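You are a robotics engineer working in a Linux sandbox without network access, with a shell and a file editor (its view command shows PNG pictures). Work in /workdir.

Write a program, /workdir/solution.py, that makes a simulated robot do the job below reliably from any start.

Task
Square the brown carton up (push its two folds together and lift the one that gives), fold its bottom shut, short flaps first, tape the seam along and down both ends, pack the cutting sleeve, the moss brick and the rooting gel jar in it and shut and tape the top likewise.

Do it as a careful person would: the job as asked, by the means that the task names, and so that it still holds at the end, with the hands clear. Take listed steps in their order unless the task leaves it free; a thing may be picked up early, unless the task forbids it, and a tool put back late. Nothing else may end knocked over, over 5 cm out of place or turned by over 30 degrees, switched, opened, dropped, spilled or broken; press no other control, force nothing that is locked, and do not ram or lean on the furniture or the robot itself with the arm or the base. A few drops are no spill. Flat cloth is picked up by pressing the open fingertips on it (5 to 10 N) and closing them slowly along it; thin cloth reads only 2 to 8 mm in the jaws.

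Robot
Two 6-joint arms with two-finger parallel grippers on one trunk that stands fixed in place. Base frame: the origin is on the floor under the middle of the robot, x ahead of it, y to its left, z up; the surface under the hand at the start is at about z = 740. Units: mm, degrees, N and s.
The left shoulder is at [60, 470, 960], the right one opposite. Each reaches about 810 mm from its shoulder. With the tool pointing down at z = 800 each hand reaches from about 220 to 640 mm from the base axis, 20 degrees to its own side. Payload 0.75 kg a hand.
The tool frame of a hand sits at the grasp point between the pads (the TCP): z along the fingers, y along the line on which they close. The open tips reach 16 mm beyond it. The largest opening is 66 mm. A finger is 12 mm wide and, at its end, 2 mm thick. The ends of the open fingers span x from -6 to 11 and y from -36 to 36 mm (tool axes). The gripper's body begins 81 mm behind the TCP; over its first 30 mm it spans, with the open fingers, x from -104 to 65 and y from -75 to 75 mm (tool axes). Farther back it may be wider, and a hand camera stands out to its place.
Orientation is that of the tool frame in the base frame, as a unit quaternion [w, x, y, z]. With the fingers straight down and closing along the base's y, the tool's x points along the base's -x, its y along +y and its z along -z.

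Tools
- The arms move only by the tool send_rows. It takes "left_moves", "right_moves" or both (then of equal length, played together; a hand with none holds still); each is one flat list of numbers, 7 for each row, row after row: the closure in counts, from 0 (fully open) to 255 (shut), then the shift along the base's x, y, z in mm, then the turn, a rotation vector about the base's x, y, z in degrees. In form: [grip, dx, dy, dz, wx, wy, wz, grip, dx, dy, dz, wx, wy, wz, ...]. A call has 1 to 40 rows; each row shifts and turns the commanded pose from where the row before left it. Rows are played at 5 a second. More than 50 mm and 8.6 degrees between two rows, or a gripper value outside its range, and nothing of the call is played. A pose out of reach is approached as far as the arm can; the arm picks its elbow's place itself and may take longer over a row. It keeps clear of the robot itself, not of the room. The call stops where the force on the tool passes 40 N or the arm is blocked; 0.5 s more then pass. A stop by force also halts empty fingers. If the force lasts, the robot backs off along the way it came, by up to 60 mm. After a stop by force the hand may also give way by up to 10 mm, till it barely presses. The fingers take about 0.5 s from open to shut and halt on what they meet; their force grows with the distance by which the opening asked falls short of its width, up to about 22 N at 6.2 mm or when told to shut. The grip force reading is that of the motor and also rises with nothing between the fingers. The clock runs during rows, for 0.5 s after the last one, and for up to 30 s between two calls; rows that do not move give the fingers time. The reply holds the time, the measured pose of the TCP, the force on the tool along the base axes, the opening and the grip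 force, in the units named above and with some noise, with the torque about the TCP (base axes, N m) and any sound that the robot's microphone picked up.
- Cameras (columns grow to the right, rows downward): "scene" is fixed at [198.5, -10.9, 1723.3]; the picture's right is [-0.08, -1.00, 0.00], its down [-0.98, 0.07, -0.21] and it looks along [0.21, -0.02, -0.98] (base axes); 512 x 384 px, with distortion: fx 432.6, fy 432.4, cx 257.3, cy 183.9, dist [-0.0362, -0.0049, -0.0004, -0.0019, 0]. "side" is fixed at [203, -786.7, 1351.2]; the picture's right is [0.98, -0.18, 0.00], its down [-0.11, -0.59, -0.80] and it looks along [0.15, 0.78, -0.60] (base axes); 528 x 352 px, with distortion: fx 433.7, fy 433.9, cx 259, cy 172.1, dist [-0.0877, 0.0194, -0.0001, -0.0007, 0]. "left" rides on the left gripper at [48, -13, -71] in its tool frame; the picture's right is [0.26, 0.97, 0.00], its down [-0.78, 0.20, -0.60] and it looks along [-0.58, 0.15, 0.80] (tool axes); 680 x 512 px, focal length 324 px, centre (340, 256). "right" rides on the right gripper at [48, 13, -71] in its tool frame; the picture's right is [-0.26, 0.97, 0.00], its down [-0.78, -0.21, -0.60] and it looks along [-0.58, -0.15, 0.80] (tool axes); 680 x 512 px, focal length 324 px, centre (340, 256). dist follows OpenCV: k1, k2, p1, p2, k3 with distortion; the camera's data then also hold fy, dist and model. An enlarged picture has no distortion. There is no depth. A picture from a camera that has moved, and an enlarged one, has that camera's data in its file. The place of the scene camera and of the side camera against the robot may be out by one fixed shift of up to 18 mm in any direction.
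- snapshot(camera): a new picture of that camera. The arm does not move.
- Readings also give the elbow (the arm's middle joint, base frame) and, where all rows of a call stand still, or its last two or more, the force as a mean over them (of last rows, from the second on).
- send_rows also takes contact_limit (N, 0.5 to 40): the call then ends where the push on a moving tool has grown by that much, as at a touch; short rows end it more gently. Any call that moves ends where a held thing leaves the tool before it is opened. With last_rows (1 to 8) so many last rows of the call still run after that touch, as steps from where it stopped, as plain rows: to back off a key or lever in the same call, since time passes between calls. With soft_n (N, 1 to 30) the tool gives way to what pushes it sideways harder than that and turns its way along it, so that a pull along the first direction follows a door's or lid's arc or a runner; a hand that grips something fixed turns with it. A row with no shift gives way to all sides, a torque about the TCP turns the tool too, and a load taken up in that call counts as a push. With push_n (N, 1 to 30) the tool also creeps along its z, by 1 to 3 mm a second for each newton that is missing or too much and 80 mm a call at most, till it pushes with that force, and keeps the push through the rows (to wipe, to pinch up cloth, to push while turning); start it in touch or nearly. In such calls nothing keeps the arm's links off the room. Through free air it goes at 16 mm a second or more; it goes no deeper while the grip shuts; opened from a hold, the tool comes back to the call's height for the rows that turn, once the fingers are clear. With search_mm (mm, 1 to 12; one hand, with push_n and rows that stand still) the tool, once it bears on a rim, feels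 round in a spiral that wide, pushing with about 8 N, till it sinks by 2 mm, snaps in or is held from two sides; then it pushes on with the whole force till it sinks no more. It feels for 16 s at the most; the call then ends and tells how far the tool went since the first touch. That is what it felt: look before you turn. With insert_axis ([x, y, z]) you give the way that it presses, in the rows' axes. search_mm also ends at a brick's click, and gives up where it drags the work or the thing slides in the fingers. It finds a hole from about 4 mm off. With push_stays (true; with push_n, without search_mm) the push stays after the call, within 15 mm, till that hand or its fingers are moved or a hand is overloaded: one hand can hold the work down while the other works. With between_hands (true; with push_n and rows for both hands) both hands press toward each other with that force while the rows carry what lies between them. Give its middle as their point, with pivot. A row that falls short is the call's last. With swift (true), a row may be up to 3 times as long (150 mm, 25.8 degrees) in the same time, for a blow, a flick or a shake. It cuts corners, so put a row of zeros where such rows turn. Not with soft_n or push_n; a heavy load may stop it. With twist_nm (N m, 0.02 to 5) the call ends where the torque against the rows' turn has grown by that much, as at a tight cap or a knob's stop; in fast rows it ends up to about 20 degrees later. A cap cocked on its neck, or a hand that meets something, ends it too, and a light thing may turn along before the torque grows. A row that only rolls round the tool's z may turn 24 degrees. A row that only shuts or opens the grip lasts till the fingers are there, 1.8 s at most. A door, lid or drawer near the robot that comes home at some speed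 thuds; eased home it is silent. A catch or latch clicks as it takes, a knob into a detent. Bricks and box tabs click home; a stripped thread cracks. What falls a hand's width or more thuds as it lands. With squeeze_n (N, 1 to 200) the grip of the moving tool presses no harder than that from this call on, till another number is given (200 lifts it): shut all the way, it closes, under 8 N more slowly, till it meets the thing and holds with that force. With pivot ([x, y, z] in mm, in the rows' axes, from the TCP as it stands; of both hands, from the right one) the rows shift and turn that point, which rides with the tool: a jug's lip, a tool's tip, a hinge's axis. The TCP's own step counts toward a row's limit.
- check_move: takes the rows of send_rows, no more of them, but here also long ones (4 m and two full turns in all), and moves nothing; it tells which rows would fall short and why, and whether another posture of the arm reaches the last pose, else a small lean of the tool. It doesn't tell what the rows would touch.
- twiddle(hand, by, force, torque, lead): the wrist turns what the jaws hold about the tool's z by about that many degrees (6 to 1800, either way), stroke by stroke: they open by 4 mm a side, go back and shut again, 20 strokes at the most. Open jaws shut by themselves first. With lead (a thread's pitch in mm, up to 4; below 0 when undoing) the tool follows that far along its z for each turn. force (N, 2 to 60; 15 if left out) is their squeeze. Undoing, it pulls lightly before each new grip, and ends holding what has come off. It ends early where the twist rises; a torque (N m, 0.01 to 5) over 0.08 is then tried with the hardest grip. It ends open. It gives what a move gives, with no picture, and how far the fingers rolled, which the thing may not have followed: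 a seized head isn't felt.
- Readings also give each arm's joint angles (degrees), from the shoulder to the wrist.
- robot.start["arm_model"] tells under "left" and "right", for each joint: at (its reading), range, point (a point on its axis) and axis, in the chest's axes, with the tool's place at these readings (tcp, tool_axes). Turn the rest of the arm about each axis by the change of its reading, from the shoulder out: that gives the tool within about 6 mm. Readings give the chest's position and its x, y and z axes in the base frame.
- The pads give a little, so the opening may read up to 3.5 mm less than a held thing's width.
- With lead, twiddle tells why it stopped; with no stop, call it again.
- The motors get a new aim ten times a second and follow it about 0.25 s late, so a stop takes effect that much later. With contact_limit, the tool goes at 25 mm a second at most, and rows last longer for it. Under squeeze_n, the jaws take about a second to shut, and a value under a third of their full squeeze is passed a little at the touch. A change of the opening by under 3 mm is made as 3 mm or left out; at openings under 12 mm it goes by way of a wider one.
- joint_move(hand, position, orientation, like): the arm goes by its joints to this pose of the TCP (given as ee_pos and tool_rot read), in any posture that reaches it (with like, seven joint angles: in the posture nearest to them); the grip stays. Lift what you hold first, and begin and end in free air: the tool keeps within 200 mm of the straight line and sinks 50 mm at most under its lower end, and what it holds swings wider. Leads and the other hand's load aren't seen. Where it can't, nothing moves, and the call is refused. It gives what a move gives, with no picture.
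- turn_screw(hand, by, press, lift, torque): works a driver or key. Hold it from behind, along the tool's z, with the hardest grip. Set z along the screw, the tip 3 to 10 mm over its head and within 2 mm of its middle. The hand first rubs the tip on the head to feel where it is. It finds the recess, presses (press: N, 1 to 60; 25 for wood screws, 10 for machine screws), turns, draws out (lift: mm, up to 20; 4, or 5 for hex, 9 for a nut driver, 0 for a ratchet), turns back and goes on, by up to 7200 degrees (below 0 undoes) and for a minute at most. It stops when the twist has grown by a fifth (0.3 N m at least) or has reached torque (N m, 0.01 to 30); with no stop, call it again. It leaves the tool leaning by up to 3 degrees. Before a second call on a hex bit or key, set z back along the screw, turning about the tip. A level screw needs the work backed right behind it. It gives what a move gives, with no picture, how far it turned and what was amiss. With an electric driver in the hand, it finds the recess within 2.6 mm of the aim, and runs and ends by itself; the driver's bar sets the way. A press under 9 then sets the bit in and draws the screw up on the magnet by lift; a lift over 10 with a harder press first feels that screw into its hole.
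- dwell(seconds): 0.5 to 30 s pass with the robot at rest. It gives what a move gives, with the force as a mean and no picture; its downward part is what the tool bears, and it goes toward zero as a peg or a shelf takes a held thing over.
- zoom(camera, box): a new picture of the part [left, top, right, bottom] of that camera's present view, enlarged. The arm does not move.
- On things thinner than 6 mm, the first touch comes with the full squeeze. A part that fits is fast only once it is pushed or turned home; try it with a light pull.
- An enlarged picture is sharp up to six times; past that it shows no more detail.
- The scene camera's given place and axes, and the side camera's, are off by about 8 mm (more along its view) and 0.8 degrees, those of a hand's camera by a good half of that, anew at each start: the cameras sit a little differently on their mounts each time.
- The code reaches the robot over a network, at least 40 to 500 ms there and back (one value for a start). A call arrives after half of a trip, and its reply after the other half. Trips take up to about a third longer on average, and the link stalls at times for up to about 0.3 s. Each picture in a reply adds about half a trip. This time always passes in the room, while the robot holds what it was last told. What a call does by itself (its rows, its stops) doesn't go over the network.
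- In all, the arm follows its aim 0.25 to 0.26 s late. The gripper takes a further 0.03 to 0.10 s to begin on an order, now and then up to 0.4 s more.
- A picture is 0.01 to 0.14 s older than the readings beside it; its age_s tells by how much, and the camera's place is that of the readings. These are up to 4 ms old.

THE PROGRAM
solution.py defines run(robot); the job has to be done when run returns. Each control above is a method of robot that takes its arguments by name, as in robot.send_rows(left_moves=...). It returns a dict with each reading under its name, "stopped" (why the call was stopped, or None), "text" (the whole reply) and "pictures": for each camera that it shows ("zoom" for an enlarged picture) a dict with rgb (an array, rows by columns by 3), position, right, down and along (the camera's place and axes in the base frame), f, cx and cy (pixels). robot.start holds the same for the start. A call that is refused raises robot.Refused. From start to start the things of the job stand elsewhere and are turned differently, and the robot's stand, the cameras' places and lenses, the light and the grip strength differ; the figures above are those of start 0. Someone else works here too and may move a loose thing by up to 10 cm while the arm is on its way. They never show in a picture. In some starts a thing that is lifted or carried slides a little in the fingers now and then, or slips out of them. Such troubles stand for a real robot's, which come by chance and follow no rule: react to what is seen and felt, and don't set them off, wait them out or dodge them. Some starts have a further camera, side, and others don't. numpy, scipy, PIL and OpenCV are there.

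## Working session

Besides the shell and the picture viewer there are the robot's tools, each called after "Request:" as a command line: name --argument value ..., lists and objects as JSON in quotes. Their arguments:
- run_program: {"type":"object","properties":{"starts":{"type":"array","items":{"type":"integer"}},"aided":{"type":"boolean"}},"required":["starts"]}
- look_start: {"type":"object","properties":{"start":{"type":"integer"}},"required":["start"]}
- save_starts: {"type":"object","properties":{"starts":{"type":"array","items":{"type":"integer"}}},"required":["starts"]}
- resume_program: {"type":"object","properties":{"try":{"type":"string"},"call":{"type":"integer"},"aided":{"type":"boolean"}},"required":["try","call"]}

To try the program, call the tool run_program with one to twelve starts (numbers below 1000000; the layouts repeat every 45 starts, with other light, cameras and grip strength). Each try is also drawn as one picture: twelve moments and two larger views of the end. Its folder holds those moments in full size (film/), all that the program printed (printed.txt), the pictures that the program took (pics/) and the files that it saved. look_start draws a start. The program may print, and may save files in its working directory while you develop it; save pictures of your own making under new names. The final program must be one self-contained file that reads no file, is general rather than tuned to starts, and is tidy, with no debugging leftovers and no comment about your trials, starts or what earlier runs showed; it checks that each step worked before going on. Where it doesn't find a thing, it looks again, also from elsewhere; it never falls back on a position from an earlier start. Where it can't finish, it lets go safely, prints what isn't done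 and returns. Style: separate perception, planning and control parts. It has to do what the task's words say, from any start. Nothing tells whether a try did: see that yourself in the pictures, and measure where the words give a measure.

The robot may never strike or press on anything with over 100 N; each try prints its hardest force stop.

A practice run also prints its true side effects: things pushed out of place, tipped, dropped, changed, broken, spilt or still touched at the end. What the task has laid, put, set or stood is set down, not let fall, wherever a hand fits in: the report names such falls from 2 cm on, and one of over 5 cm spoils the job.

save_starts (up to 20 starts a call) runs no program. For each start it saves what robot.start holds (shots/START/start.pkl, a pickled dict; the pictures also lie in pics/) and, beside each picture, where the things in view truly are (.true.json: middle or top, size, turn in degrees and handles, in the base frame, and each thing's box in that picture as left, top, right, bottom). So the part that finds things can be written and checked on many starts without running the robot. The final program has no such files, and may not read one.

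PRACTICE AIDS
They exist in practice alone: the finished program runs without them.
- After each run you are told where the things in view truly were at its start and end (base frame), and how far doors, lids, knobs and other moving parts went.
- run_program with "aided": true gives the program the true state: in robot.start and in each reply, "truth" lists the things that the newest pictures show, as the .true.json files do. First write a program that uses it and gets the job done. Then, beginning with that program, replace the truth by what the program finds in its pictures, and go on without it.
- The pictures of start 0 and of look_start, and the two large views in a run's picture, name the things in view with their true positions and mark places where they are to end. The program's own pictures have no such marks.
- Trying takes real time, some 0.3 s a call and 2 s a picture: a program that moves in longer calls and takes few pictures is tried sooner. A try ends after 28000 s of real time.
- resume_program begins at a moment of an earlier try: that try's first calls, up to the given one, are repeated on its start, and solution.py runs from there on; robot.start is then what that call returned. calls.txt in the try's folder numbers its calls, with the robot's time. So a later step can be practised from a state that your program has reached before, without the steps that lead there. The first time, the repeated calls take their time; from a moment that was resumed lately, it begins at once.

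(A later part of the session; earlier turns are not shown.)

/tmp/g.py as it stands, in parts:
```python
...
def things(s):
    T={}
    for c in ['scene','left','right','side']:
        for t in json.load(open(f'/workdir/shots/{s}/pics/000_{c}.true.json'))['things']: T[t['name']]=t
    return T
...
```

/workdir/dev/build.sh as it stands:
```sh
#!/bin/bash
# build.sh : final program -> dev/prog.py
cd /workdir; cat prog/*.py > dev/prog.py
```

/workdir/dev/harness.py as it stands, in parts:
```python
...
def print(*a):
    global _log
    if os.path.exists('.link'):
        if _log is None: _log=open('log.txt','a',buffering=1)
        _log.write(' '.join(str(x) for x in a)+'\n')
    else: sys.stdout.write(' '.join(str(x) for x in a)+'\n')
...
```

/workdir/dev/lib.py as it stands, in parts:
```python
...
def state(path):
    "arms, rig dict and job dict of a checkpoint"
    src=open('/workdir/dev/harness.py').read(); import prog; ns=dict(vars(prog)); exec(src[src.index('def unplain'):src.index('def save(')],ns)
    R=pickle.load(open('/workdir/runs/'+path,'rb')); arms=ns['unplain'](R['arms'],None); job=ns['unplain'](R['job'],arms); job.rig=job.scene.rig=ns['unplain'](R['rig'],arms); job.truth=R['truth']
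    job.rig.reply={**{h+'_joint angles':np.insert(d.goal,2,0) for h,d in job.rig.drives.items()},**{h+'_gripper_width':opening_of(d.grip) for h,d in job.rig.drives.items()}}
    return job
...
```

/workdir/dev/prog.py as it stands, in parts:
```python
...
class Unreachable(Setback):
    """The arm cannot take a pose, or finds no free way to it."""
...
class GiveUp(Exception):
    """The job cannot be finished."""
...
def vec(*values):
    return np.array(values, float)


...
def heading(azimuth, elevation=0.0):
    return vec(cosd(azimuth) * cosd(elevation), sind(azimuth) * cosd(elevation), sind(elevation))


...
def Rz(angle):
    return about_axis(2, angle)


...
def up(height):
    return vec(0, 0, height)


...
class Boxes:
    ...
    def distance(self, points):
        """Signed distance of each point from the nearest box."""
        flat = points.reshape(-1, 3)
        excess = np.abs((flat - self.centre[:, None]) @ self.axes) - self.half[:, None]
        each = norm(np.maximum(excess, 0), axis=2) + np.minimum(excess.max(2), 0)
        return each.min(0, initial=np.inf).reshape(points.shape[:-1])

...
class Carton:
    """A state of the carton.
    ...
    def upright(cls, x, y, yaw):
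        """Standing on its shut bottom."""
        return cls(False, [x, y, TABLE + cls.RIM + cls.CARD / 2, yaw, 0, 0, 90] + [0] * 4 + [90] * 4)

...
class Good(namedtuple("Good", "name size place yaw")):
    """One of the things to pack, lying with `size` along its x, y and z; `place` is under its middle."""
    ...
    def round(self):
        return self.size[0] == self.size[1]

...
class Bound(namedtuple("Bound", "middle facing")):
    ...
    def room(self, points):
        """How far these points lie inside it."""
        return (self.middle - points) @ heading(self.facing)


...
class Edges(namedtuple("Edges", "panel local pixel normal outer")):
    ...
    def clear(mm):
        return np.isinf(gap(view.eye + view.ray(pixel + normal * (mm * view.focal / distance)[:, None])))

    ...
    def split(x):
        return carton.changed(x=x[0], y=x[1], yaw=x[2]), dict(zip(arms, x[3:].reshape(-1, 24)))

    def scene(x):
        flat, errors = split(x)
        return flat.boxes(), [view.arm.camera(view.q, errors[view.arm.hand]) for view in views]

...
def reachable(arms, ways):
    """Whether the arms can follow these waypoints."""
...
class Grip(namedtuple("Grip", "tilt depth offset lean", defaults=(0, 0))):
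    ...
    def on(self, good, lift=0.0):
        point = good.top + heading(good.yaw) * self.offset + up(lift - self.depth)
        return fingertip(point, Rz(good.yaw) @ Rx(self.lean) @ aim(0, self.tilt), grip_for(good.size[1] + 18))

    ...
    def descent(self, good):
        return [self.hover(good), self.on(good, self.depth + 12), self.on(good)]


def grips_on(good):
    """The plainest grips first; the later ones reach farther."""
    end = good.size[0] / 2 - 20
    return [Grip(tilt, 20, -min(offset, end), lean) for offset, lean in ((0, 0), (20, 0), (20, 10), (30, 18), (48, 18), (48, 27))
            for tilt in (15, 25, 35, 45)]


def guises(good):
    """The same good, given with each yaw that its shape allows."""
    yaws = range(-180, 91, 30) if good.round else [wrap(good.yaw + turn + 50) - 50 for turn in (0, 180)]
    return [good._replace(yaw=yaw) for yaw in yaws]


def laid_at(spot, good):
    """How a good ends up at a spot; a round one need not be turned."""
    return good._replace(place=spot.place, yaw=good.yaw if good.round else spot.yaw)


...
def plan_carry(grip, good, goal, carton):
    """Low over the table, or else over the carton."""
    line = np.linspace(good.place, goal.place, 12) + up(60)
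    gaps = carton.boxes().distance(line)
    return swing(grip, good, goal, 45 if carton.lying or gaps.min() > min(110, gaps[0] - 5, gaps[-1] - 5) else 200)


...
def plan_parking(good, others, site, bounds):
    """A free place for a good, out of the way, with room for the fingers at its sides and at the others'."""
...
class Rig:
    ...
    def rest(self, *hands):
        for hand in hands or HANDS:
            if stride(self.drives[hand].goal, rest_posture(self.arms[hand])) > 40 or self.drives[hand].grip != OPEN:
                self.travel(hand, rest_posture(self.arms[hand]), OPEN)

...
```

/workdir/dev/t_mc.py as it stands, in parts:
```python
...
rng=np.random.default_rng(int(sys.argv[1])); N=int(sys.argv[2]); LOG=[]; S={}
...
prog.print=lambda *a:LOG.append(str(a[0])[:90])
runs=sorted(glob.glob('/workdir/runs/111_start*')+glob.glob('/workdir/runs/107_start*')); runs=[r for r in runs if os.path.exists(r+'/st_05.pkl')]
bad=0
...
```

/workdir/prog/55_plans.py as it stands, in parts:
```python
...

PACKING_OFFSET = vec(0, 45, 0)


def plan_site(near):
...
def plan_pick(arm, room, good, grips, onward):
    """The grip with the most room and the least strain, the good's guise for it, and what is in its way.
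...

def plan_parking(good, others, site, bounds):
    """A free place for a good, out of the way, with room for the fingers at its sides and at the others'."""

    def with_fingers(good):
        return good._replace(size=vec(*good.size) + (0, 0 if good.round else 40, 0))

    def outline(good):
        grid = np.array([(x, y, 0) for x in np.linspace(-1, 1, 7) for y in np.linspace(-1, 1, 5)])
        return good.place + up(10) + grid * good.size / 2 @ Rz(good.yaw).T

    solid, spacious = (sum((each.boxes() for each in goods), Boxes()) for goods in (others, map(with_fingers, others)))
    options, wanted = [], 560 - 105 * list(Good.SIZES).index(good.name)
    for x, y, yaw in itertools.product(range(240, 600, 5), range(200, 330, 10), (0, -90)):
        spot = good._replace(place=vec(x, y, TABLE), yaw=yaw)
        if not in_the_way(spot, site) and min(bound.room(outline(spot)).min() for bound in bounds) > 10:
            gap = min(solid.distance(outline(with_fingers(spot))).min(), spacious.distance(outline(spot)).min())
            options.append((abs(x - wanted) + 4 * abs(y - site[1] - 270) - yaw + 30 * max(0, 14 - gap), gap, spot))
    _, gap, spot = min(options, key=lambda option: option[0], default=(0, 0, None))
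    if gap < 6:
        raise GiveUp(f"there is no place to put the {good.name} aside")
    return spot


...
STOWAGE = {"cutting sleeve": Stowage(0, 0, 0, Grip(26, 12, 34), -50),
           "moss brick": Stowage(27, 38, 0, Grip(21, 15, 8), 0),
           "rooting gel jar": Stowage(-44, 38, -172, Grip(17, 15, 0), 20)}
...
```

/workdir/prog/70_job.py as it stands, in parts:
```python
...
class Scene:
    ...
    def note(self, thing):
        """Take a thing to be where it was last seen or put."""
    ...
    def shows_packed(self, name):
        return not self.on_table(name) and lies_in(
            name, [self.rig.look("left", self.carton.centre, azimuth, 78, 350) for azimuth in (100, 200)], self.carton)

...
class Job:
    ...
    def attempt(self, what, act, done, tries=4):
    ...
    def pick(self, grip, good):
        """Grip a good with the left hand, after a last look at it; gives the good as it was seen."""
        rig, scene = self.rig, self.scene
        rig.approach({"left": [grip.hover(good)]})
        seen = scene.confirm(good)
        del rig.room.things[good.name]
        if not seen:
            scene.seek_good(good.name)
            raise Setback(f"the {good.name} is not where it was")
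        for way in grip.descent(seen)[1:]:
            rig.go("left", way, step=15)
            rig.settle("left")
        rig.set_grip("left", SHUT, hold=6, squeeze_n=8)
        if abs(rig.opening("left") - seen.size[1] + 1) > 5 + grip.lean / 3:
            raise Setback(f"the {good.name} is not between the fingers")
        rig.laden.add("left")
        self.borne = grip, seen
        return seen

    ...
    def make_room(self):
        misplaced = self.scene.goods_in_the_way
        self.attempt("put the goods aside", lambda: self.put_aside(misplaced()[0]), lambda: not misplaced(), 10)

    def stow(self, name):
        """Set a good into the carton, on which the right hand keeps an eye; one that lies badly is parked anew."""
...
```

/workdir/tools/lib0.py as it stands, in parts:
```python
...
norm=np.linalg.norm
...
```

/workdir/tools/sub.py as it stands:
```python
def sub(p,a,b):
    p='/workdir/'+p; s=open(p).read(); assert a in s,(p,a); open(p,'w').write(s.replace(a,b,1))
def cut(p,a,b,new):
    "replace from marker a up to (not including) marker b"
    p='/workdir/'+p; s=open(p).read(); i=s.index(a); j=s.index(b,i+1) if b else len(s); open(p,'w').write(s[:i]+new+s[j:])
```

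```bash
cd /workdir; dev/build.sh; cd dev; cat > t_38.py <<'E'
from lib import *
job=state('113_start38/st_c128.pkl'); scene=job.scene; rig=job.rig
print(scene.site,[ (b.middle,b.facing) for b in scene.bounds])
for g in scene.goods.values(): print(g)
name='moss brick'
spot = plan_parking(scene.goods[name], [good for good in scene.goods.values() if good.name != name], scene.site, scene.bounds)
print(spot)
arm=rig.arms['left']
for grip in grips_on(scene.goods[name])[:8]:
  for guise in guises(scene.goods[name]):
    s=laid_at(spot,guise)
    print(grip,guise.yaw,reachable({'left':arm},{'left':grip.descent(guise)}),reachable({'left':arm},{'left':[grip.on(s)]}),reachable({'left':arm},{'left':plan_carry(grip,guise,s,job.carton)}))
E
python t_38.py; head -30 ../runs/113_start38/log.txt | cut -c1-200; cat ../prog/20_arm.py
```

```text
[370. -15. 740.] [(array([ 180., -164.,  740.]), 180), (array([434., 394., 740.]), 90), (array([606.,   8., 740.]), 10)]
Good(name='cutting sleeve', size=(140, 42, 38), place=array([481., 247., 740.]), yaw=np.float64(0.0))
Good(name='moss brick', size=(85, 52, 32), place=array([405.5, 133.5, 740. ]), yaw=np.float64(92.0))
Good(name='rooting gel jar', size=(48, 48, 40), place=array([304.5, 110. , 740. ]), yaw=np.float64(0.0))
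Good(name='moss brick', size=(85, 52, 32), place=array([350., 250., 740.]), yaw=0)
Grip(tilt=15, depth=20, offset=0, lean=0) 92.0 True False True
Grip(tilt=15, depth=20, offset=0, lean=0) -88.0 True False True
Grip(tilt=25, depth=20, offset=0, lean=0) 92.0 False False True
Grip(tilt=25, depth=20, offset=0, lean=0) -88.0 True False False
Grip(tilt=35, depth=20, offset=0, lean=0) 92.0 False True True
Grip(tilt=35, depth=20, offset=0, lean=0) -88.0 True True False
Grip(tilt=45, depth=20, offset=0, lean=0) 92.0 False True False
Grip(tilt=45, depth=20, offset=0, lean=0) -88.0 True True False
Grip(tilt=15, depth=20, offset=-20, lean=0) 92.0 True False True
Grip(tilt=15, depth=20, offset=-20, lean=0) -88.0 True False True
Grip(tilt=25, depth=20, offset=-20, lean=0) 92.0 False False True
Grip(tilt=25, depth=20, offset=-20, lean=0) -88.0 True False False
Grip(tilt=35, depth=20, offset=-20, lean=0) 92.0 False True True
Grip(tilt=35, depth=20, offset=-20, lean=0) -88.0 True True False
Grip(tilt=45, depth=20, offset=-20, lean=0) 92.0 False True False
Grip(tilt=45, depth=20, offset=-20, lean=0) -88.0 True True False
## find the things call 0 t 0 robot t 0.0
[71] EST 1 [ 368.1 -155.9  742.7  -90.     1.9] [0.2 0.  0.  0.3] 0.95 
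[84] sleeve [490. 101. 740.] 106.0 0.7
[84] brick [405.5 133.5 740. ] 92.0 0.84
[84] jar [304.5 110.  740. ] 0.0 0.76
[89] gun [ 312.1 -615.2  769. ] [11.7 -0.   0. ] 0.85
[95] gun [ 311.5 -614.7  769. ] [11.6 -0.   0. ] 0.84
[95] gun [ 312.  -614.9  768.1] [11.   0.6 -1.5] 0.86
gauge [-3.9  3.1  0. ] 1.0
## make room for the carton call 95 t 170 robot t 215.4
[95] > put_aside cutting sleeve
[99] sleeve [488.5 102.5 740. ] 105.5 0.57 err [ 1.9 -0.7] -1.5 z 759.0 tilt 0
[115] sleeve [483.  247.5 740. ] 0.5 0.66 err [ 6.9 -1.5] -0.5 z 759.0 tilt 0
[119] sleeve [481. 247. 740.] 0.0 0.72 err [ 4.9 -2. ] -1.0 z 759.0 tilt 0
[119] sleeve [479. 249. 740.] 0.0 0.68 err [ 2.9 -0. ] -1.0 z 759.0 tilt 0
[119] > put_aside moss brick
Trying to put the goods aside: the moss brick lies out of reach.
[119] > recover
[128] EST 1 [ 367.7 -156.2  743.4  -90.     1.9] [ 0.1  0.  -0.1  0.4] 0.98
[128] > put_aside moss brick
Trying to put the goods aside: the moss brick lies out of reach.
[128] > recover
[137] EST 1 [ 367.6 -156.3  743.4  -90.1    2. ] [-0.1  0.  -0.   0.2] 0.97
[137] > put_aside moss brick
Trying to put the goods aside: the moss brick lies out of reach.
[137] > recover
[146] EST 1 [ 367.8 -156.1  743.2  -90.1    2.1] [ 0.1  0.  -0.1  0.5] 0.98
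[146] > put_aside moss brick
Trying to put the goods aside: the moss brick lies out of reach.
[146] > recover
# ======================================================================================
# Models: the arms
# ======================================================================================

class Arm:
    """Kinematics of one arm. Joint angles are always those that the motors read.

    `errors` holds what lies between the readings and the truth: joint offsets, the camera's
    mount, the arm's base, and each joint's give under the arm's weight.
    """

    UPPER, CRANK, FORE, HAND = np.hypot(300, 60), atand(60, 300), 300.0, 199.8
    LOW = vec(-170, -100, 32, -172, 20, -172)
    HIGH = vec(170, 66, 172, 172, 123, 172)
    EASY_LOW, EASY_HIGH = vec(-100, -85, 45, -135, 32, -160), vec(100, 54, 142, 135, 112, 160)
    ERROR_SPREAD = np.r_[0.7, 0.7, 1.0, 2.5, 2.5, 2.5, 4, 4, 4, 0.5, 0.5, 0.5,
                         4, 4, 8, 0.4, 0.4, 0.4, 0.01, 0.6, 0.6, 1.0, 1.0, 0.01]

    def __init__(self, hand, start):
        self.hand, self.mirror = hand, -SIDE[hand]
        self.shoulder = vec(*start["chest position"]) + start["arm_model"][hand]["point"][1]
        self.errors = np.zeros(24)
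        picture = start["pictures"][hand]
        p, R = self.nominal(self.reading(start))
        self.eye = (picture["position"] - p) @ R
        self.eye_axes = R.T @ frame(picture["along"], picture["right"])

    def reading(self, reply):
        return np.delete(vec(*reply[self.hand + "_joint angles"]), 2)

    def links(self, q):
        """Elbow, wrist, and the axes of base, forearm and tool of the ideal arm."""
        base = Rz(self.mirror * q[..., 0])
        elbow = self.shoulder + (base @ Ry(q[..., 1] + self.CRANK))[..., 2] * self.UPPER
        fore = base @ Ry(q[..., 1] + q[..., 2]) @ Rz(self.mirror * q[..., 3])
        tool = fore @ Ry(q[..., 4]) @ Rz(self.mirror * q[..., 5])
        return elbow, elbow + fore[..., 2] * self.FORE, base, fore, tool

    def nominal(self, q):
        _, wrist, _, _, tool = self.links(q)
        return wrist + tool[..., 2] * self.HAND, tool

    def solve(self, p, R):
        """Joint angles of the ideal arm for a tool pose, elbow up and wrist bent forward."""
        w = p - R[:, 2] * self.HAND - self.shoulder
        cosine = (w @ w - self.UPPER ** 2 - self.FORE ** 2) / (2 * self.UPPER * self.FORE)
        if abs(cosine) > 1:
            raise Unreachable(f"the {self.hand} arm does not reach {p.round()}")
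        bend = np.degrees(np.arccos(cosine))
        rise = atand(norm(w[:2]), w[2]) - atand(self.FORE * sind(bend), self.UPPER + self.FORE * cosine)
        swing = atand(w[1], w[0])
        M = (Rz(swing) @ Ry(rise + bend)).T @ R
        return vec(self.mirror * swing, rise - self.CRANK, bend + self.CRANK,
                   self.mirror * atand(M[1, 2], M[0, 2]), atand(norm(M[:2, 2]), M[2, 2]),
                   self.mirror * atand(M[2, 1], -M[2, 0]))

    def levers(self, q):
        """The share of the arm's weight that each joint bears."""
        elbow, wrist, base, fore, tool = self.links(q)
        hand = wrist + tool[..., 2] * 100

        def lever(axis, reach):
            return (axis[..., 1] * reach[..., 0] - axis[..., 0] * reach[..., 1]) / 400

        none = np.zeros(q.shape[:-1])
        return np.stack([none, lever(base[..., 1], 0.4 * elbow + 0.6 * hand - self.shoulder),
                         lever(base[..., 1], 0.7 * (hand - elbow)),
                         lever(fore[..., 2] * self.mirror, hand - wrist),
                         lever(fore[..., 1], hand - wrist), none], axis=-1)

    def give(self, point):
        """By how many mm the tool at `point` gives to each newton of an upright push."""
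        return norm((point - self.shoulder)[:2]) ** 2 / 4e5

    def pose(self, q, errors=None):
        """Where the tool truly is at these readings."""
        e = self.errors if errors is None else errors
        p, R = self.nominal(q + e[:6] + e[18:] * self.levers(q))
        tilt = rotation(e[15:18])
        return (p - self.shoulder) @ tilt.T + self.shoulder + e[12:15], tilt @ R

    def mount(self, errors=None):
        e = self.errors if errors is None else errors
        return self.eye + e[6:9], rotation(e[9:12]) @ self.eye_axes

    def camera(self, q, errors=None):
        (p, R), (eye, axes) = self.pose(q, errors), self.mount(errors)
        return p + R @ eye, R @ axes

    def joints(self, p, R):
        """The readings at which the tool truly has this pose."""
        e = self.errors
        tilt = rotation(e[15:18])
        q = self.solve((p - self.shoulder - e[12:15]) @ tilt + self.shoulder, tilt.T @ R)
        q = q - e[:6] - e[18:] * self.levers(q - e[:6])
        if (q < self.LOW).any() or (q > self.HIGH).any():
            raise Unreachable(f"the {self.hand} arm's joints do not allow {p.round()}")
        return q

    def balls(self, q, opening):
        """Spheres that cover the arm in each posture of `q`: their centres and radii."""
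        jaw = opening / 2
        finger = [(2, 1, 10, 6), (2, 4, -3, 9)]
        finger += [(s * x, *rest) for s in (-1, 1) for x, *rest in ((8, 8, -20, 10), (15, 12, -40, 11), (19, 14, -62, 13))]
        hand = [(x, s * (jaw + out), z, r) for s in (-1, 1) for x, out, z, r in finger]
        hand += [(8, y, -96, 23) for y in (-56, -28, 0, 28, 56)]
        hand += [(0, 0, -130, 32), (0, 0, -165, 32), (0, 0, -200, 38), (-40, 0, -128, 20),
                 (-66, 0, -116, 26), (-86, 0, -128, 27), (*self.eye[:2] + [4, 0], -86, 18), (35, 0, -110, 18)]
        hand = np.array(hand)
        p, R = self.pose(q)
        elbow = self.links(q + self.errors[:6])[0]
        wrist = p - R[:, :, 2] * self.HAND
        share = np.linspace(0, 0.86, 7)[:, None]
        centres = [p[:, None] + hand[:, :3] @ R.transpose(0, 2, 1),
                   elbow[:, None] + share * (wrist - elbow)[:, None],
                   elbow[:, None] + share[1:5] * (self.shoulder - elbow)[:, None]]
        return np.concatenate(centres, axis=1), np.r_[hand[:, 3], 50, [38] * 6, [45] * 4]
```

```bash
cd /workdir; PYTHONPATH=tools python - <<'E'
from sub import *
f='prog/55_plans.py'
sub(f,'''def plan_parking(good, others, site, bounds):
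    """A free place for a good, out of the way, with room for the fingers at its sides and at the others'."""
''','''def plan_parking(arm, good, others, site, bounds):
    """Free places for a good, the best first: out of the way, and with room for the fingers at its sides and at the others'."""
''')
sub(f,'''            options.append((abs(x - wanted) + 4 * abs(y - site[1] - 270) - yaw + 30 * max(0, 14 - gap), gap, spot))
    _, gap, spot = min(options, key=lambda option: option[0], default=(0, 0, None))
    if gap < 6:
        raise GiveUp(f"there is no place to put the {good.name} aside")
    return spot
''','''            if gap > 6:
                options.append((abs(x - wanted) + 4 * abs(y - site[1] - 270) - yaw + 30 * max(0, 14 - gap), spot))
    spots = []
    for _, spot in sorted(options, key=lambda option: option[0]):
        if len(spots) < 10 and all(norm(spot.place - other.place) > 25 or spot.yaw != other.yaw for other in spots):
            if any(reachable({arm.hand: arm}, {arm.hand: STOWAGE[good.name].grip.descent(guise)}) for guise in guises(spot)):
                spots.append(spot)
    return spots


def plan_removal(arm, room, good, spots, carton):
    """The first of the spots that a good can be taken to, and the pick for it."""

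    def onward(grip, guise):
        return plan_carry(grip, guise, laid_at(spot, guise), carton) + [grip.on(laid_at(spot, guise))]

    for spot in spots:
        with contextlib.suppress(Unreachable):
            return spot, *plan_pick(arm, room, good, grips_on(good), onward)
    raise Unreachable(f"there is no way to put the {good.name} aside")
''')
f='prog/70_job.py'
sub(f,'''        rig, scene = self.rig, self.scene
        spot = plan_parking(scene.goods[name], [good for good in scene.goods.values() if good.name != name], scene.site, scene.bounds)

        def onward(grip, good):
            return plan_carry(grip, good, laid_at(spot, good), self.carton) + [grip.on(laid_at(spot, good))]

        grip, good, obstacle = plan_pick(rig.arms["left"], rig.room, scene.goods[name], grips_on(scene.goods[name]), onward)
''','''        rig, scene, arm = self.rig, self.scene, self.rig.arms["left"]
        others = [good for good in scene.goods.values() if good.name != name]
        spots = plan_parking(arm, scene.goods[name], others, scene.site, scene.bounds)
        spot, grip, good, obstacle = plan_removal(arm, rig.room, scene.goods[name], spots, self.carton)
''')
E
dev/build.sh; cd dev
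python - <<'E'
s=open('t_mc.py').read()
a=s.index("runs=sorted(")
open('mc_base.py','w').write(s[:a])
open('t_all.py','w').write('''"planning only: every saved layout, goods parked and packed, optionally displaced"
import sys; exec(open('mc_base.py').read())
runs={}
for r in sorted(glob.glob('/workdir/runs/*_start*/st_00.pkl')):
    n,k=r.split('/')[-2].split('_start')
    if int(n)>=99: runs[int(k)]=r.split('/')[-2]
bad=0;tot=0
for k,run in sorted(runs.items()):
  for rep in range(N):
    try: job=state(run+'/st_00.pkl'); scene=job.scene; scene.bounds[2]
    except Exception as e: print(run,'skip',repr(e)); break
    LOG.clear(); S.update(w=40,name=None); names=list(Good.SIZES); when=rng.integers(4) if rep or int(sys.argv[1]) else -1; what=''
    def shove(k):
        global what
        name=names[rng.integers(k,3)]
        for _ in range(200):
            g=scene.goods[name]; g=g._replace(place=g.place+heading(rng.uniform(0,360))*rng.uniform(40,100),yaw=g.yaw+rng.uniform(-15,15))
            pts=g.place+up(5)+np.array([(x,y,0) for x in np.linspace(-1,1,9) for y in np.linspace(-1,1,5)])*g.size/2@Rz(g.yaw).T
            if min(b.distance(pts).min() for n,b in job.rig.room.things.items() if n not in('table',name,'clutter'))>8 and min(b.room(pts).min() for b in scene.bounds)>5: scene.note(g); what=f'{name.split()[-1]} {g.place[:2].round()} {g.yaw:.0f}'; return
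    t0=time.time(); tot+=1
    try:
        if when==0: shove(0)
        job.make_room(); parked=[(*g.place[:2].round().astype(int).tolist(),round(g.yaw)) for g in scene.goods.values()]
        job.rig.rest(); scene.note(Carton.upright(*(scene.site+PACKING_OFFSET)[:2],90))
        for i,n in enumerate(names):
            if when==i+1: shove(i)
            job.attempt('pack',lambda:job.stow(n),lambda:scene.shows_packed(n),8); del scene.goods[n]
    except (GiveUp,Setback) as e: LOG.append('GIVEUP '+str(e)); parked=None
    b=any(w in ' '.join(LOG) for w in('HIT','GIVE','Trying')); bad+=b
    if b or when<0: print(run,when,what,'foot',scene.bounds[2].middle[0],'left',scene.bounds[1].middle[1],parked,len(LOG),[x for j,x in enumerate(LOG) if x not in LOG[:j]][:8] if b else '',round(time.time()-t0),flush=True)
print('bad',bad,'of',tot)
''')
E
timeout 570 python t_all.py 0 1
```

```text
099_start4 -1  foot 658.0 left 290.0 [(560, 250, 0), (430, 250, 0), (345, 250, 30)] 3  3
099_start7 -1  foot 600.0 left 346.0 [(505, 250, 0), (375, 250, 0), (290, 250, 30)] 3  3
099_start8 -1  foot 688.0 left 342.0 [(560, 250, 0), (430, 250, 0), (345, 250, 30)] 3  3
111_start9 -1  foot 662.0 left 534.0 [(548, 282, 92), (465, 250, -90), (376, 264, 0)] 1  1
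111_start11 -1  foot 654.0 left 340.0 [(560, 250, 0), (430, 250, 0), (345, 250, 30)] 3  3
111_start12 -1  foot 596.0 left 490.0 [(530, 270, 0), (400, 250, 0), (316, 218, 0)] 2  2
099_start13 -1  foot 586.0 left 340.0 [(485, 250, 0), (355, 250, 0), (270, 250, -150)] 3  3
111_start14 -1  foot 666.0 left 342.0 [(560, 250, 0), (430, 250, 0), (345, 250, 30)] 3  3
111_start15 -1  foot 592.0 left 390.0 [(485, 250, 0), (355, 250, 0), (270, 250, -150)] 3  3
111_start16 -1  foot 642.0 left 386.0 [(560, 250, 0), (430, 250, 0), (345, 250, 30)] 3  3
111_start17 -1  foot 678.0 left 344.0 [(535, 250, 0), (405, 250, 0), (320, 250, 30)] 3  3
111_start18 -1  foot 724.0 left 338.0 [(560, 250, 0), (430, 250, 0), (345, 250, 30)] 3  3
111_start19 -1  foot 636.0 left 442.0 [(560, 280, 0), (430, 250, 0), (345, 250, 30)] 3  3
111_start20 -1  foot 608.0 left 286.0 [(540, 250, 0), (410, 240, 0), (325, 250, 30)] 3  3
099_start21 -1  foot 622.0 left 386.0 [(530, 250, 0), (400, 250, 0), (315, 250, 30)] 3  3
111_start22 -1  foot 652.0 left 486.0 [(565, 250, 0), (440, 250, 0), (350, 250, 30)] 3  3
111_start23 -1  foot 626.0 left 390.0 [(560, 260, 0), (430, 250, 0), (345, 250, 30)] 3  3
113_start24 -1  foot 670.0 left 438.0 [(560, 250, 0), (430, 250, 0), (345, 250, 30)] 3  3
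113_start25 -1  foot 618.0 left 390.0 [(550, 250, 0), (420, 250, 0), (335, 250, 30)] 3  3
099_start26 -1  foot 628.0 left 288.0 [(460, 250, 0), (330, 250, 0), (245, 250, -150)] 3  3
113_start27 -1  foot 652.0 left 438.0 [(560, 280, 0), (430, 250, 0), (345, 250, 30)] 3  3
113_start29 -1  foot 682.0 left 438.0 [(580, 260, 0), (450, 250, 0), (350, 250, -120)] 3  3
113_start30 -1  foot 678.0 left 490.0 [(565, 260, -90), (460, 250, 0), (380, 228, 0)] 2  2
113_start31 -1  foot 634.0 left 388.0 [(505, 250, 0), (375, 250, 0), (290, 250, 30)] 3  3
113_start32 -1  foot 598.0 left 390.0 [(485, 250, 0), (355, 250, 0), (270, 250, -150)] 3  3
113_start34 -1  foot 634.0 left 440.0 [(560, 250, 0), (430, 250, 0), (345, 250, 30)] 3  3
113_start35 -1  foot 704.0 left 486.0 [(595, 250, 0), (460, 250, 0), (378, 214, 0)] 3 ['aside sleeve', 'aside brick', 'HIT back -10'] 2
113_start36 -1  foot 614.0 left 284.0 [(465, 250, 0), (335, 240, 0), (250, 250, -150)] 3  2
113_start37 -1  foot 640.0 left 438.0 [(555, 250, 0), (425, 270, 0), (340, 250, 30)] 3  3
113_start38 -1  foot 606.0 left 394.0 [(475, 250, 0), (345, 250, -90), (260, 250, -150)] 3  3
099_start39 -1  foot 742.0 left 394.0 [(560, 250, 0), (430, 250, 0), (345, 250, 30)] 3  3
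099_start41 -1  foot 726.0 left 340.0 [(560, 250, 0), (430, 250, 0), (345, 250, 30)] 3  3
107_start45 -1  foot 608.0 left 384.0 [(495, 250, 0), (365, 250, 0), (285, 250, 30)] 3  3
107_start46 -1  foot 668.0 left 442.0 [(560, 250, 0), (430, 270, 0), (345, 250, 30)] 3  3
107_start47 -1  foot 688.0 left 440.0 [(550, 250, 0), (420, 250, 0), (335, 250, 30)] 3  3
107_start48 -1  foot 680.0 left 292.0 [(500, 250, 0), (370, 250, 0), (285, 250, 30)] 3  2
107_start50 -1  foot 664.0 left 342.0 [(560, 250, 0), (430, 250, 0), (345, 250, 30)] 3  3
107_start51 -1  foot 682.0 left 442.0 [(560, 280, 0), (430, 250, 0), (345, 250, 30)] 3  3
107_start53 -1  foot 686.0 left 342.0 [(560, 250, 0), (430, 250, 0), (345, 250, 30)] 3  3
107_start71 -1  foot 628.0 left 290.0 [(460, 250, 0), (330, 250, 0), (245, 250, -150)] 3  2
bad 1 of 40
```

```bash
cd /workdir/dev; (timeout 570 python t_all.py 1 3 > /tmp/a1.txt &  timeout 570 python t_all.py 2 3 > /tmp/a2.txt; wait); cut -c1-330 /tmp/a1.txt /tmp/a2.txt
```

```text
113_start35 3 jar [351. 244.] -2 foot 704.0 left 486.0 [(595, 250, 0), (460, 250, 0), (378, 214, 0)] 3 ['aside sleeve', 'aside brick', 'HIT back -10'] 2
113_start35 3 jar [431. 230.] -8 foot 704.0 left 486.0 [(595, 250, 0), (460, 250, 0), (378, 214, 0)] 3 ['aside sleeve', 'aside brick', 'HIT back -10'] 2
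113_start38 0 brick [362.  70.] 85 foot 606.0 left 394.0 [(475, 250, 0), (260, 250, 0), (350, 250, 30)] 8 ['aside sleeve', 'aside brick', 'aside jar', 'HIT trunk -12', 'HIT trunk -16', 'HIT trunk -10'] 3
bad 3 of 120
113_start30 1 sleeve [531. 188.] -100 foot 678.0 left 490.0 [(565, 260, -90), (460, 250, 0), (380, 228, 0)] 7 ['aside sleeve', 'aside brick', 'bring', 'HIT back -5'] 4
113_start35 0 jar [366. 260.] -7 foot 704.0 left 486.0 [(595, 250, 0), (455, 250, 0), (366, 260, -7)] 3 ['aside sleeve', 'aside brick', 'HIT back -10'] 2
113_start35 2 jar [343. 183.] -7 foot 704.0 left 486.0 [(595, 250, 0), (460, 250, 0), (378, 214, 0)] 7 ['aside sleeve', 'aside brick', 'HIT back -10', 'aside jar', 'bring'] 6
113_start35 3 jar [343. 260.] -12 foot 704.0 left 486.0 [(595, 250, 0), (460, 250, 0), (378, 214, 0)] 3 ['aside sleeve', 'aside brick', 'HIT back -10'] 2
bad 4 of 120
```

```bash
cd /workdir; PYTHONPATH=tools python - <<'E'
from sub import *
f='prog/55_plans.py'
sub(f,'def plan_parking(arm, good, others, site, bounds):','def plan_parking(arm, room, good, others, site, bounds):')
sub(f,'''    solid, spacious = (sum''','''    def can_be_packed(good):
        way = STOWAGE[good.name].grip.descent(good)
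        return reachable({arm.hand: arm}, {arm.hand: way}) and not room.obstacle(arm, way, [*Good.SIZES, "carton", "table"])

    solid, spacious = (sum''')
sub(f,'''        if len(spots) < 10 and all(norm(spot.place - other.place) > 25 or spot.yaw != other.yaw for other in spots):
            if any(reachable({arm.hand: arm}, {arm.hand: STOWAGE[good.name].grip.descent(guise)}) for guise in guises(spot)):
                spots.append(spot)
''','''        distinct = all(norm(spot.place - other.place) > 25 or spot.yaw != other.yaw for other in spots)
        if len(spots) < 10 and distinct and any(map(can_be_packed, guises(spot))):
            spots.append(spot)
''')
sub('prog/70_job.py','plan_parking(arm, scene.goods[name]','plan_parking(arm, rig.room, scene.goods[name]')
E
dev/build.sh; cd dev;  (timeout 570 python t_all.py 1 3 > /tmp/a1.txt &  timeout 570 python t_all.py 0 3 > /tmp/a2.txt; wait); grep -h -E "HIT|GIVE|Try|bad" /tmp/a1.txt /tmp/a2.txt | cut -c1-330
```

```text
113_start35 3 jar [351. 244.] -2 foot 704.0 left 486.0 [(595, 250, 0), (460, 250, 0), (378, 214, 0)] 3 ['aside sleeve', 'aside brick', 'HIT back -10'] 2
113_start35 3 jar [431. 230.] -8 foot 704.0 left 486.0 [(595, 250, 0), (460, 250, 0), (378, 214, 0)] 3 ['aside sleeve', 'aside brick', 'HIT back -10'] 2
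113_start38 0 brick [362.  70.] 85 foot 606.0 left 394.0 [(475, 250, 0), (260, 250, 0), (350, 250, 30)] 8 ['aside sleeve', 'aside brick', 'aside jar', 'HIT trunk -12', 'HIT trunk -16', 'HIT trunk -10'] 3
bad 3 of 120
111_start11 1 sleeve [603. 231.] 7 foot 654.0 left 340.0 [(560, 250, 0), (430, 250, 0), (345, 250, 30)] 4 ['aside sleeve', 'aside brick', 'aside jar', 'HIT back -18'] 3
113_start27 0 brick [500. 249.] 79 foot 652.0 left 438.0 [(590, 260, -90), (500, 249, 79), (350, 250, -90)] 3 ['aside sleeve', 'aside jar', 'HIT back -9'] 2
113_start35 -1  foot 704.0 left 486.0 [(595, 250, 0), (460, 250, 0), (378, 214, 0)] 3 ['aside sleeve', 'aside brick', 'HIT back -10'] 2
113_start35 3 jar [326. 204.] 8 foot 704.0 left 486.0 [(595, 250, 0), (460, 250, 0), (378, 214, 0)] 7 ['aside sleeve', 'aside brick', 'HIT back -10', 'aside jar', 'bring'] 5
113_start35 0 sleeve [564. 103.] 90 foot 704.0 left 486.0 [(595, 250, 0), (460, 250, 0), (378, 214, 0)] 3 ['aside sleeve', 'aside brick', 'HIT back -10'] 2
bad 5 of 120
```

```bash
cd /workdir; grep -n -A22 "^\[3[34][0-9]\] > tape_half" runs/113_start37/log.txt | cut -c1-220 | head -70; ls runs/113_start37 | tr '\n' ' ' | cut -c1-1500; tail -3 runs/113_start37/log.txt
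```

```text
calls.txt film film.png k_b368.pkl k_b370.pkl k_f115_sleeve.pkl k_f118_brick.pkl k_f132_brick.pkl k_f137_jar.pkl k_f155_jar.pkl k_f83_brick.pkl k_f83_jar.pkl k_f83_sleeve.pkl k_f98_sleeve.pkl k_g341.pkl k_g345.pkl k_g351.pkl k_h163.pkl k_h175.pkl k_h203.pkl k_h224.pkl k_h240.pkl k_h253.pkl k_h280.pkl k_h294.pkl k_h307.pkl k_h334.pkl k_o169.pkl k_o199.pkl k_o217.pkl k_o233.pkl k_o246.pkl k_o262.pkl k_o273.pkl k_o288.pkl k_o300.pkl k_o313.pkl k_o366.pkl k_o388.pkl k_o414.pkl k_o440.pkl k_o458.pkl k_o484.pkl k_o70.pkl k_u319.pkl k_u375.pkl k_u393.pkl k_u397.pkl k_u401.pkl k_u405.pkl k_u419.pkl k_u423.pkl k_u427.pkl k_u431.pkl k_u445.pkl k_u463.pkl k_u467.pkl k_u471.pkl k_u475.pkl k_u88.pkl k_u94.pkl log.txt pics printed.txt solution.py st_00.pkl st_01.pkl st_02.pkl st_03.pkl st_c169.pkl st_c199.pkl st_c217.pkl st_c233.pkl st_c246.pkl st_c262.pkl st_c273.pkl st_c288.pkl st_c300.pkl st_c313.pkl st_c366.pkl st_c388.pkl st_c414.pkl st_c440.pkl st_c458.pkl st_c484.pkl 
    raise GiveUp(f"could not {what}")
<run_path>.GiveUp: could not put the tape gun back
[485] error | TRUE babof=91 batf=1 carton[315, -50, 866] y-90 t90 sleeve[566, 248, 759] y0 t0 fbof=91 ftf=1 lbof=97 brick[432, 272, 756] y-180 t0 rbof=97 rtf=1 jar[353, 249, 760] y-84 t0
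```

```bash
cd /workdir; PYTHONPATH=tools python - <<'E'
from sub import *
f='prog/55_plans.py'
sub(f,'''            return spot, *plan_pick(arm, room, good, grips_on(good), onward)
''','''            grip, guise, obstacle = plan_pick(arm, room, good, grips_on(good), onward)
            if not room.obstacle(arm, [grip.on(laid_at(spot, guise))], LOOSE):
                return spot, grip, guise, obstacle
''')
sub(f,'not room.obstacle(arm, way, [*Good.SIZES, "carton", "table"])','not room.obstacle(arm, way, LOOSE)')
sub(f,'PACKING_OFFSET = vec(0, 45, 0)\n','PACKING_OFFSET = vec(0, 45, 0)\nLOOSE = (*Good.SIZES, "carton", "table")\n')
E
sed -i 's/LOOSE/WORK/g' prog/55_plans.py
dev/build.sh; cd dev;  (timeout 570 python t_all.py 1 3 > /tmp/a1.txt &  timeout 570 python t_all.py 3 3 > /tmp/a2.txt; wait); grep -h -E "HIT|GIVE|Try|bad" /tmp/a1.txt /tmp/a2.txt | cut -c1-330
```

```text
113_start35 3 jar [351. 244.] -2 foot 704.0 left 486.0 [(595, 250, 0), (460, 250, 0), (378, 214, 0)] 3 ['aside sleeve', 'aside brick', 'HIT back -10'] 2
113_start35 3 jar [431. 230.] -8 foot 704.0 left 486.0 [(595, 250, 0), (460, 250, 0), (378, 214, 0)] 3 ['aside sleeve', 'aside brick', 'HIT back -10'] 2
113_start38 0 brick [362.  70.] 85 foot 606.0 left 394.0 None 22 ['aside sleeve', 'aside brick', 'aside jar', 'Trying to put the goods aside: there is no way to put the moss brick aside.', 'GIVEUP could not put the goods aside'] 15
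bad 3 of 120
113_start35 3 jar [470. 201.] 7 foot 704.0 left 486.0 [(595, 250, 0), (460, 250, 0), (378, 214, 0)] 7 ['aside sleeve', 'aside brick', 'HIT back -10', 'aside jar', 'bring'] 5
113_start35 2 brick [379. 278.] 2 foot 704.0 left 486.0 [(595, 250, 0), (460, 250, 0), (378, 214, 0)] 4 ['aside sleeve', 'aside brick', 'HIT back -10'] 3
113_start35 1 sleeve [601. 186.] -8 foot 704.0 left 486.0 [(595, 250, 0), (460, 250, 0), (378, 214, 0)] 7 ['aside sleeve', 'aside brick', 'bring', 'HIT back -5'] 4
099_start41 1 sleeve [614. 267.] 1 foot 726.0 left 340.0 [(560, 250, 0), (430, 250, 0), (345, 250, 30)] 4 ['aside sleeve', 'aside brick', 'aside jar', 'HIT back -29'] 3
bad 4 of 120
```

```bash
cd /workdir; sed -n '/^\[313\]/,/^\[393\]/p' runs/113_start37/log.txt | cut -c1-220 | head -70
```

```text
[313] EST 0 [389.1 -52.  865.9  90.8  88.8] [53.6 98.2 53.  96.8] 0.81
[313] > tape_half 0
[314] > lift_gun
[319] gun [ 370.3 -505.3  769. ] [-21.8  -0.    0. ] 0.96 err [ 2.5 -0.8  0. ]
[341] held [ 2.9 -1.5 16.6] [ 57.8 -33.5 226.5] 0.93 true [ 5.8 -0.4 13.8] [ 57.  -35.6 224.2]
[345] held [ 5.8 -1.5 16.3] [ 57.8 -33.5 227. ] 0.9 true [ 5.8 -0.  13.8] [ 55.  -34.2 224.8]
[351] held [ 5.3 -1.5 17.1] [ 56.3 -33.5 228. ] 0.86 true [ 5.2 -0.8 13.7] [ 55.5 -34.5 224.5]
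[354] STOPPED stopped in row 27 (right hand): the held thing left the tool; the commanded pose is now the measured one
Trying to tape the seam: stopped in row 27 (right hand): the held thing left the tool; the commanded pose is now the measured one.
[354] > recover
[359] OFF left q [58. 10. 53.  1. 90.  4.] goal [57.  9. 63.  2. 87.  4.]
[366] EST 0 [388.9 -51.3 867.2  90.3  88.7] [90.7 98.2 91.7 96.8] 0.68
[368] bare 48
[370] bare 48
[375] gun [ 604.3 -371.   769. ] [135.6  -0.  180. ] 0.06 err [-3.2  3.8  2. ]
[375] gun [ 732.7 -410.   663.6] [ 162.9  -33.6 -135. ] 0.32 err [103.1 -70.8 -68.9]
Trying to put the tape gun back: the right camera finds no place to look from.
[379] > recover
[388] EST 0 [389.4 -51.3 867.4  90.1  88.7] [91.  98.2 92.2 96.8] 0.67
[393] gun [ 603.3 -368.8  769. ] [135.6  -0.  180. ] 0.06 err [-4.1  6.   2. ]
```

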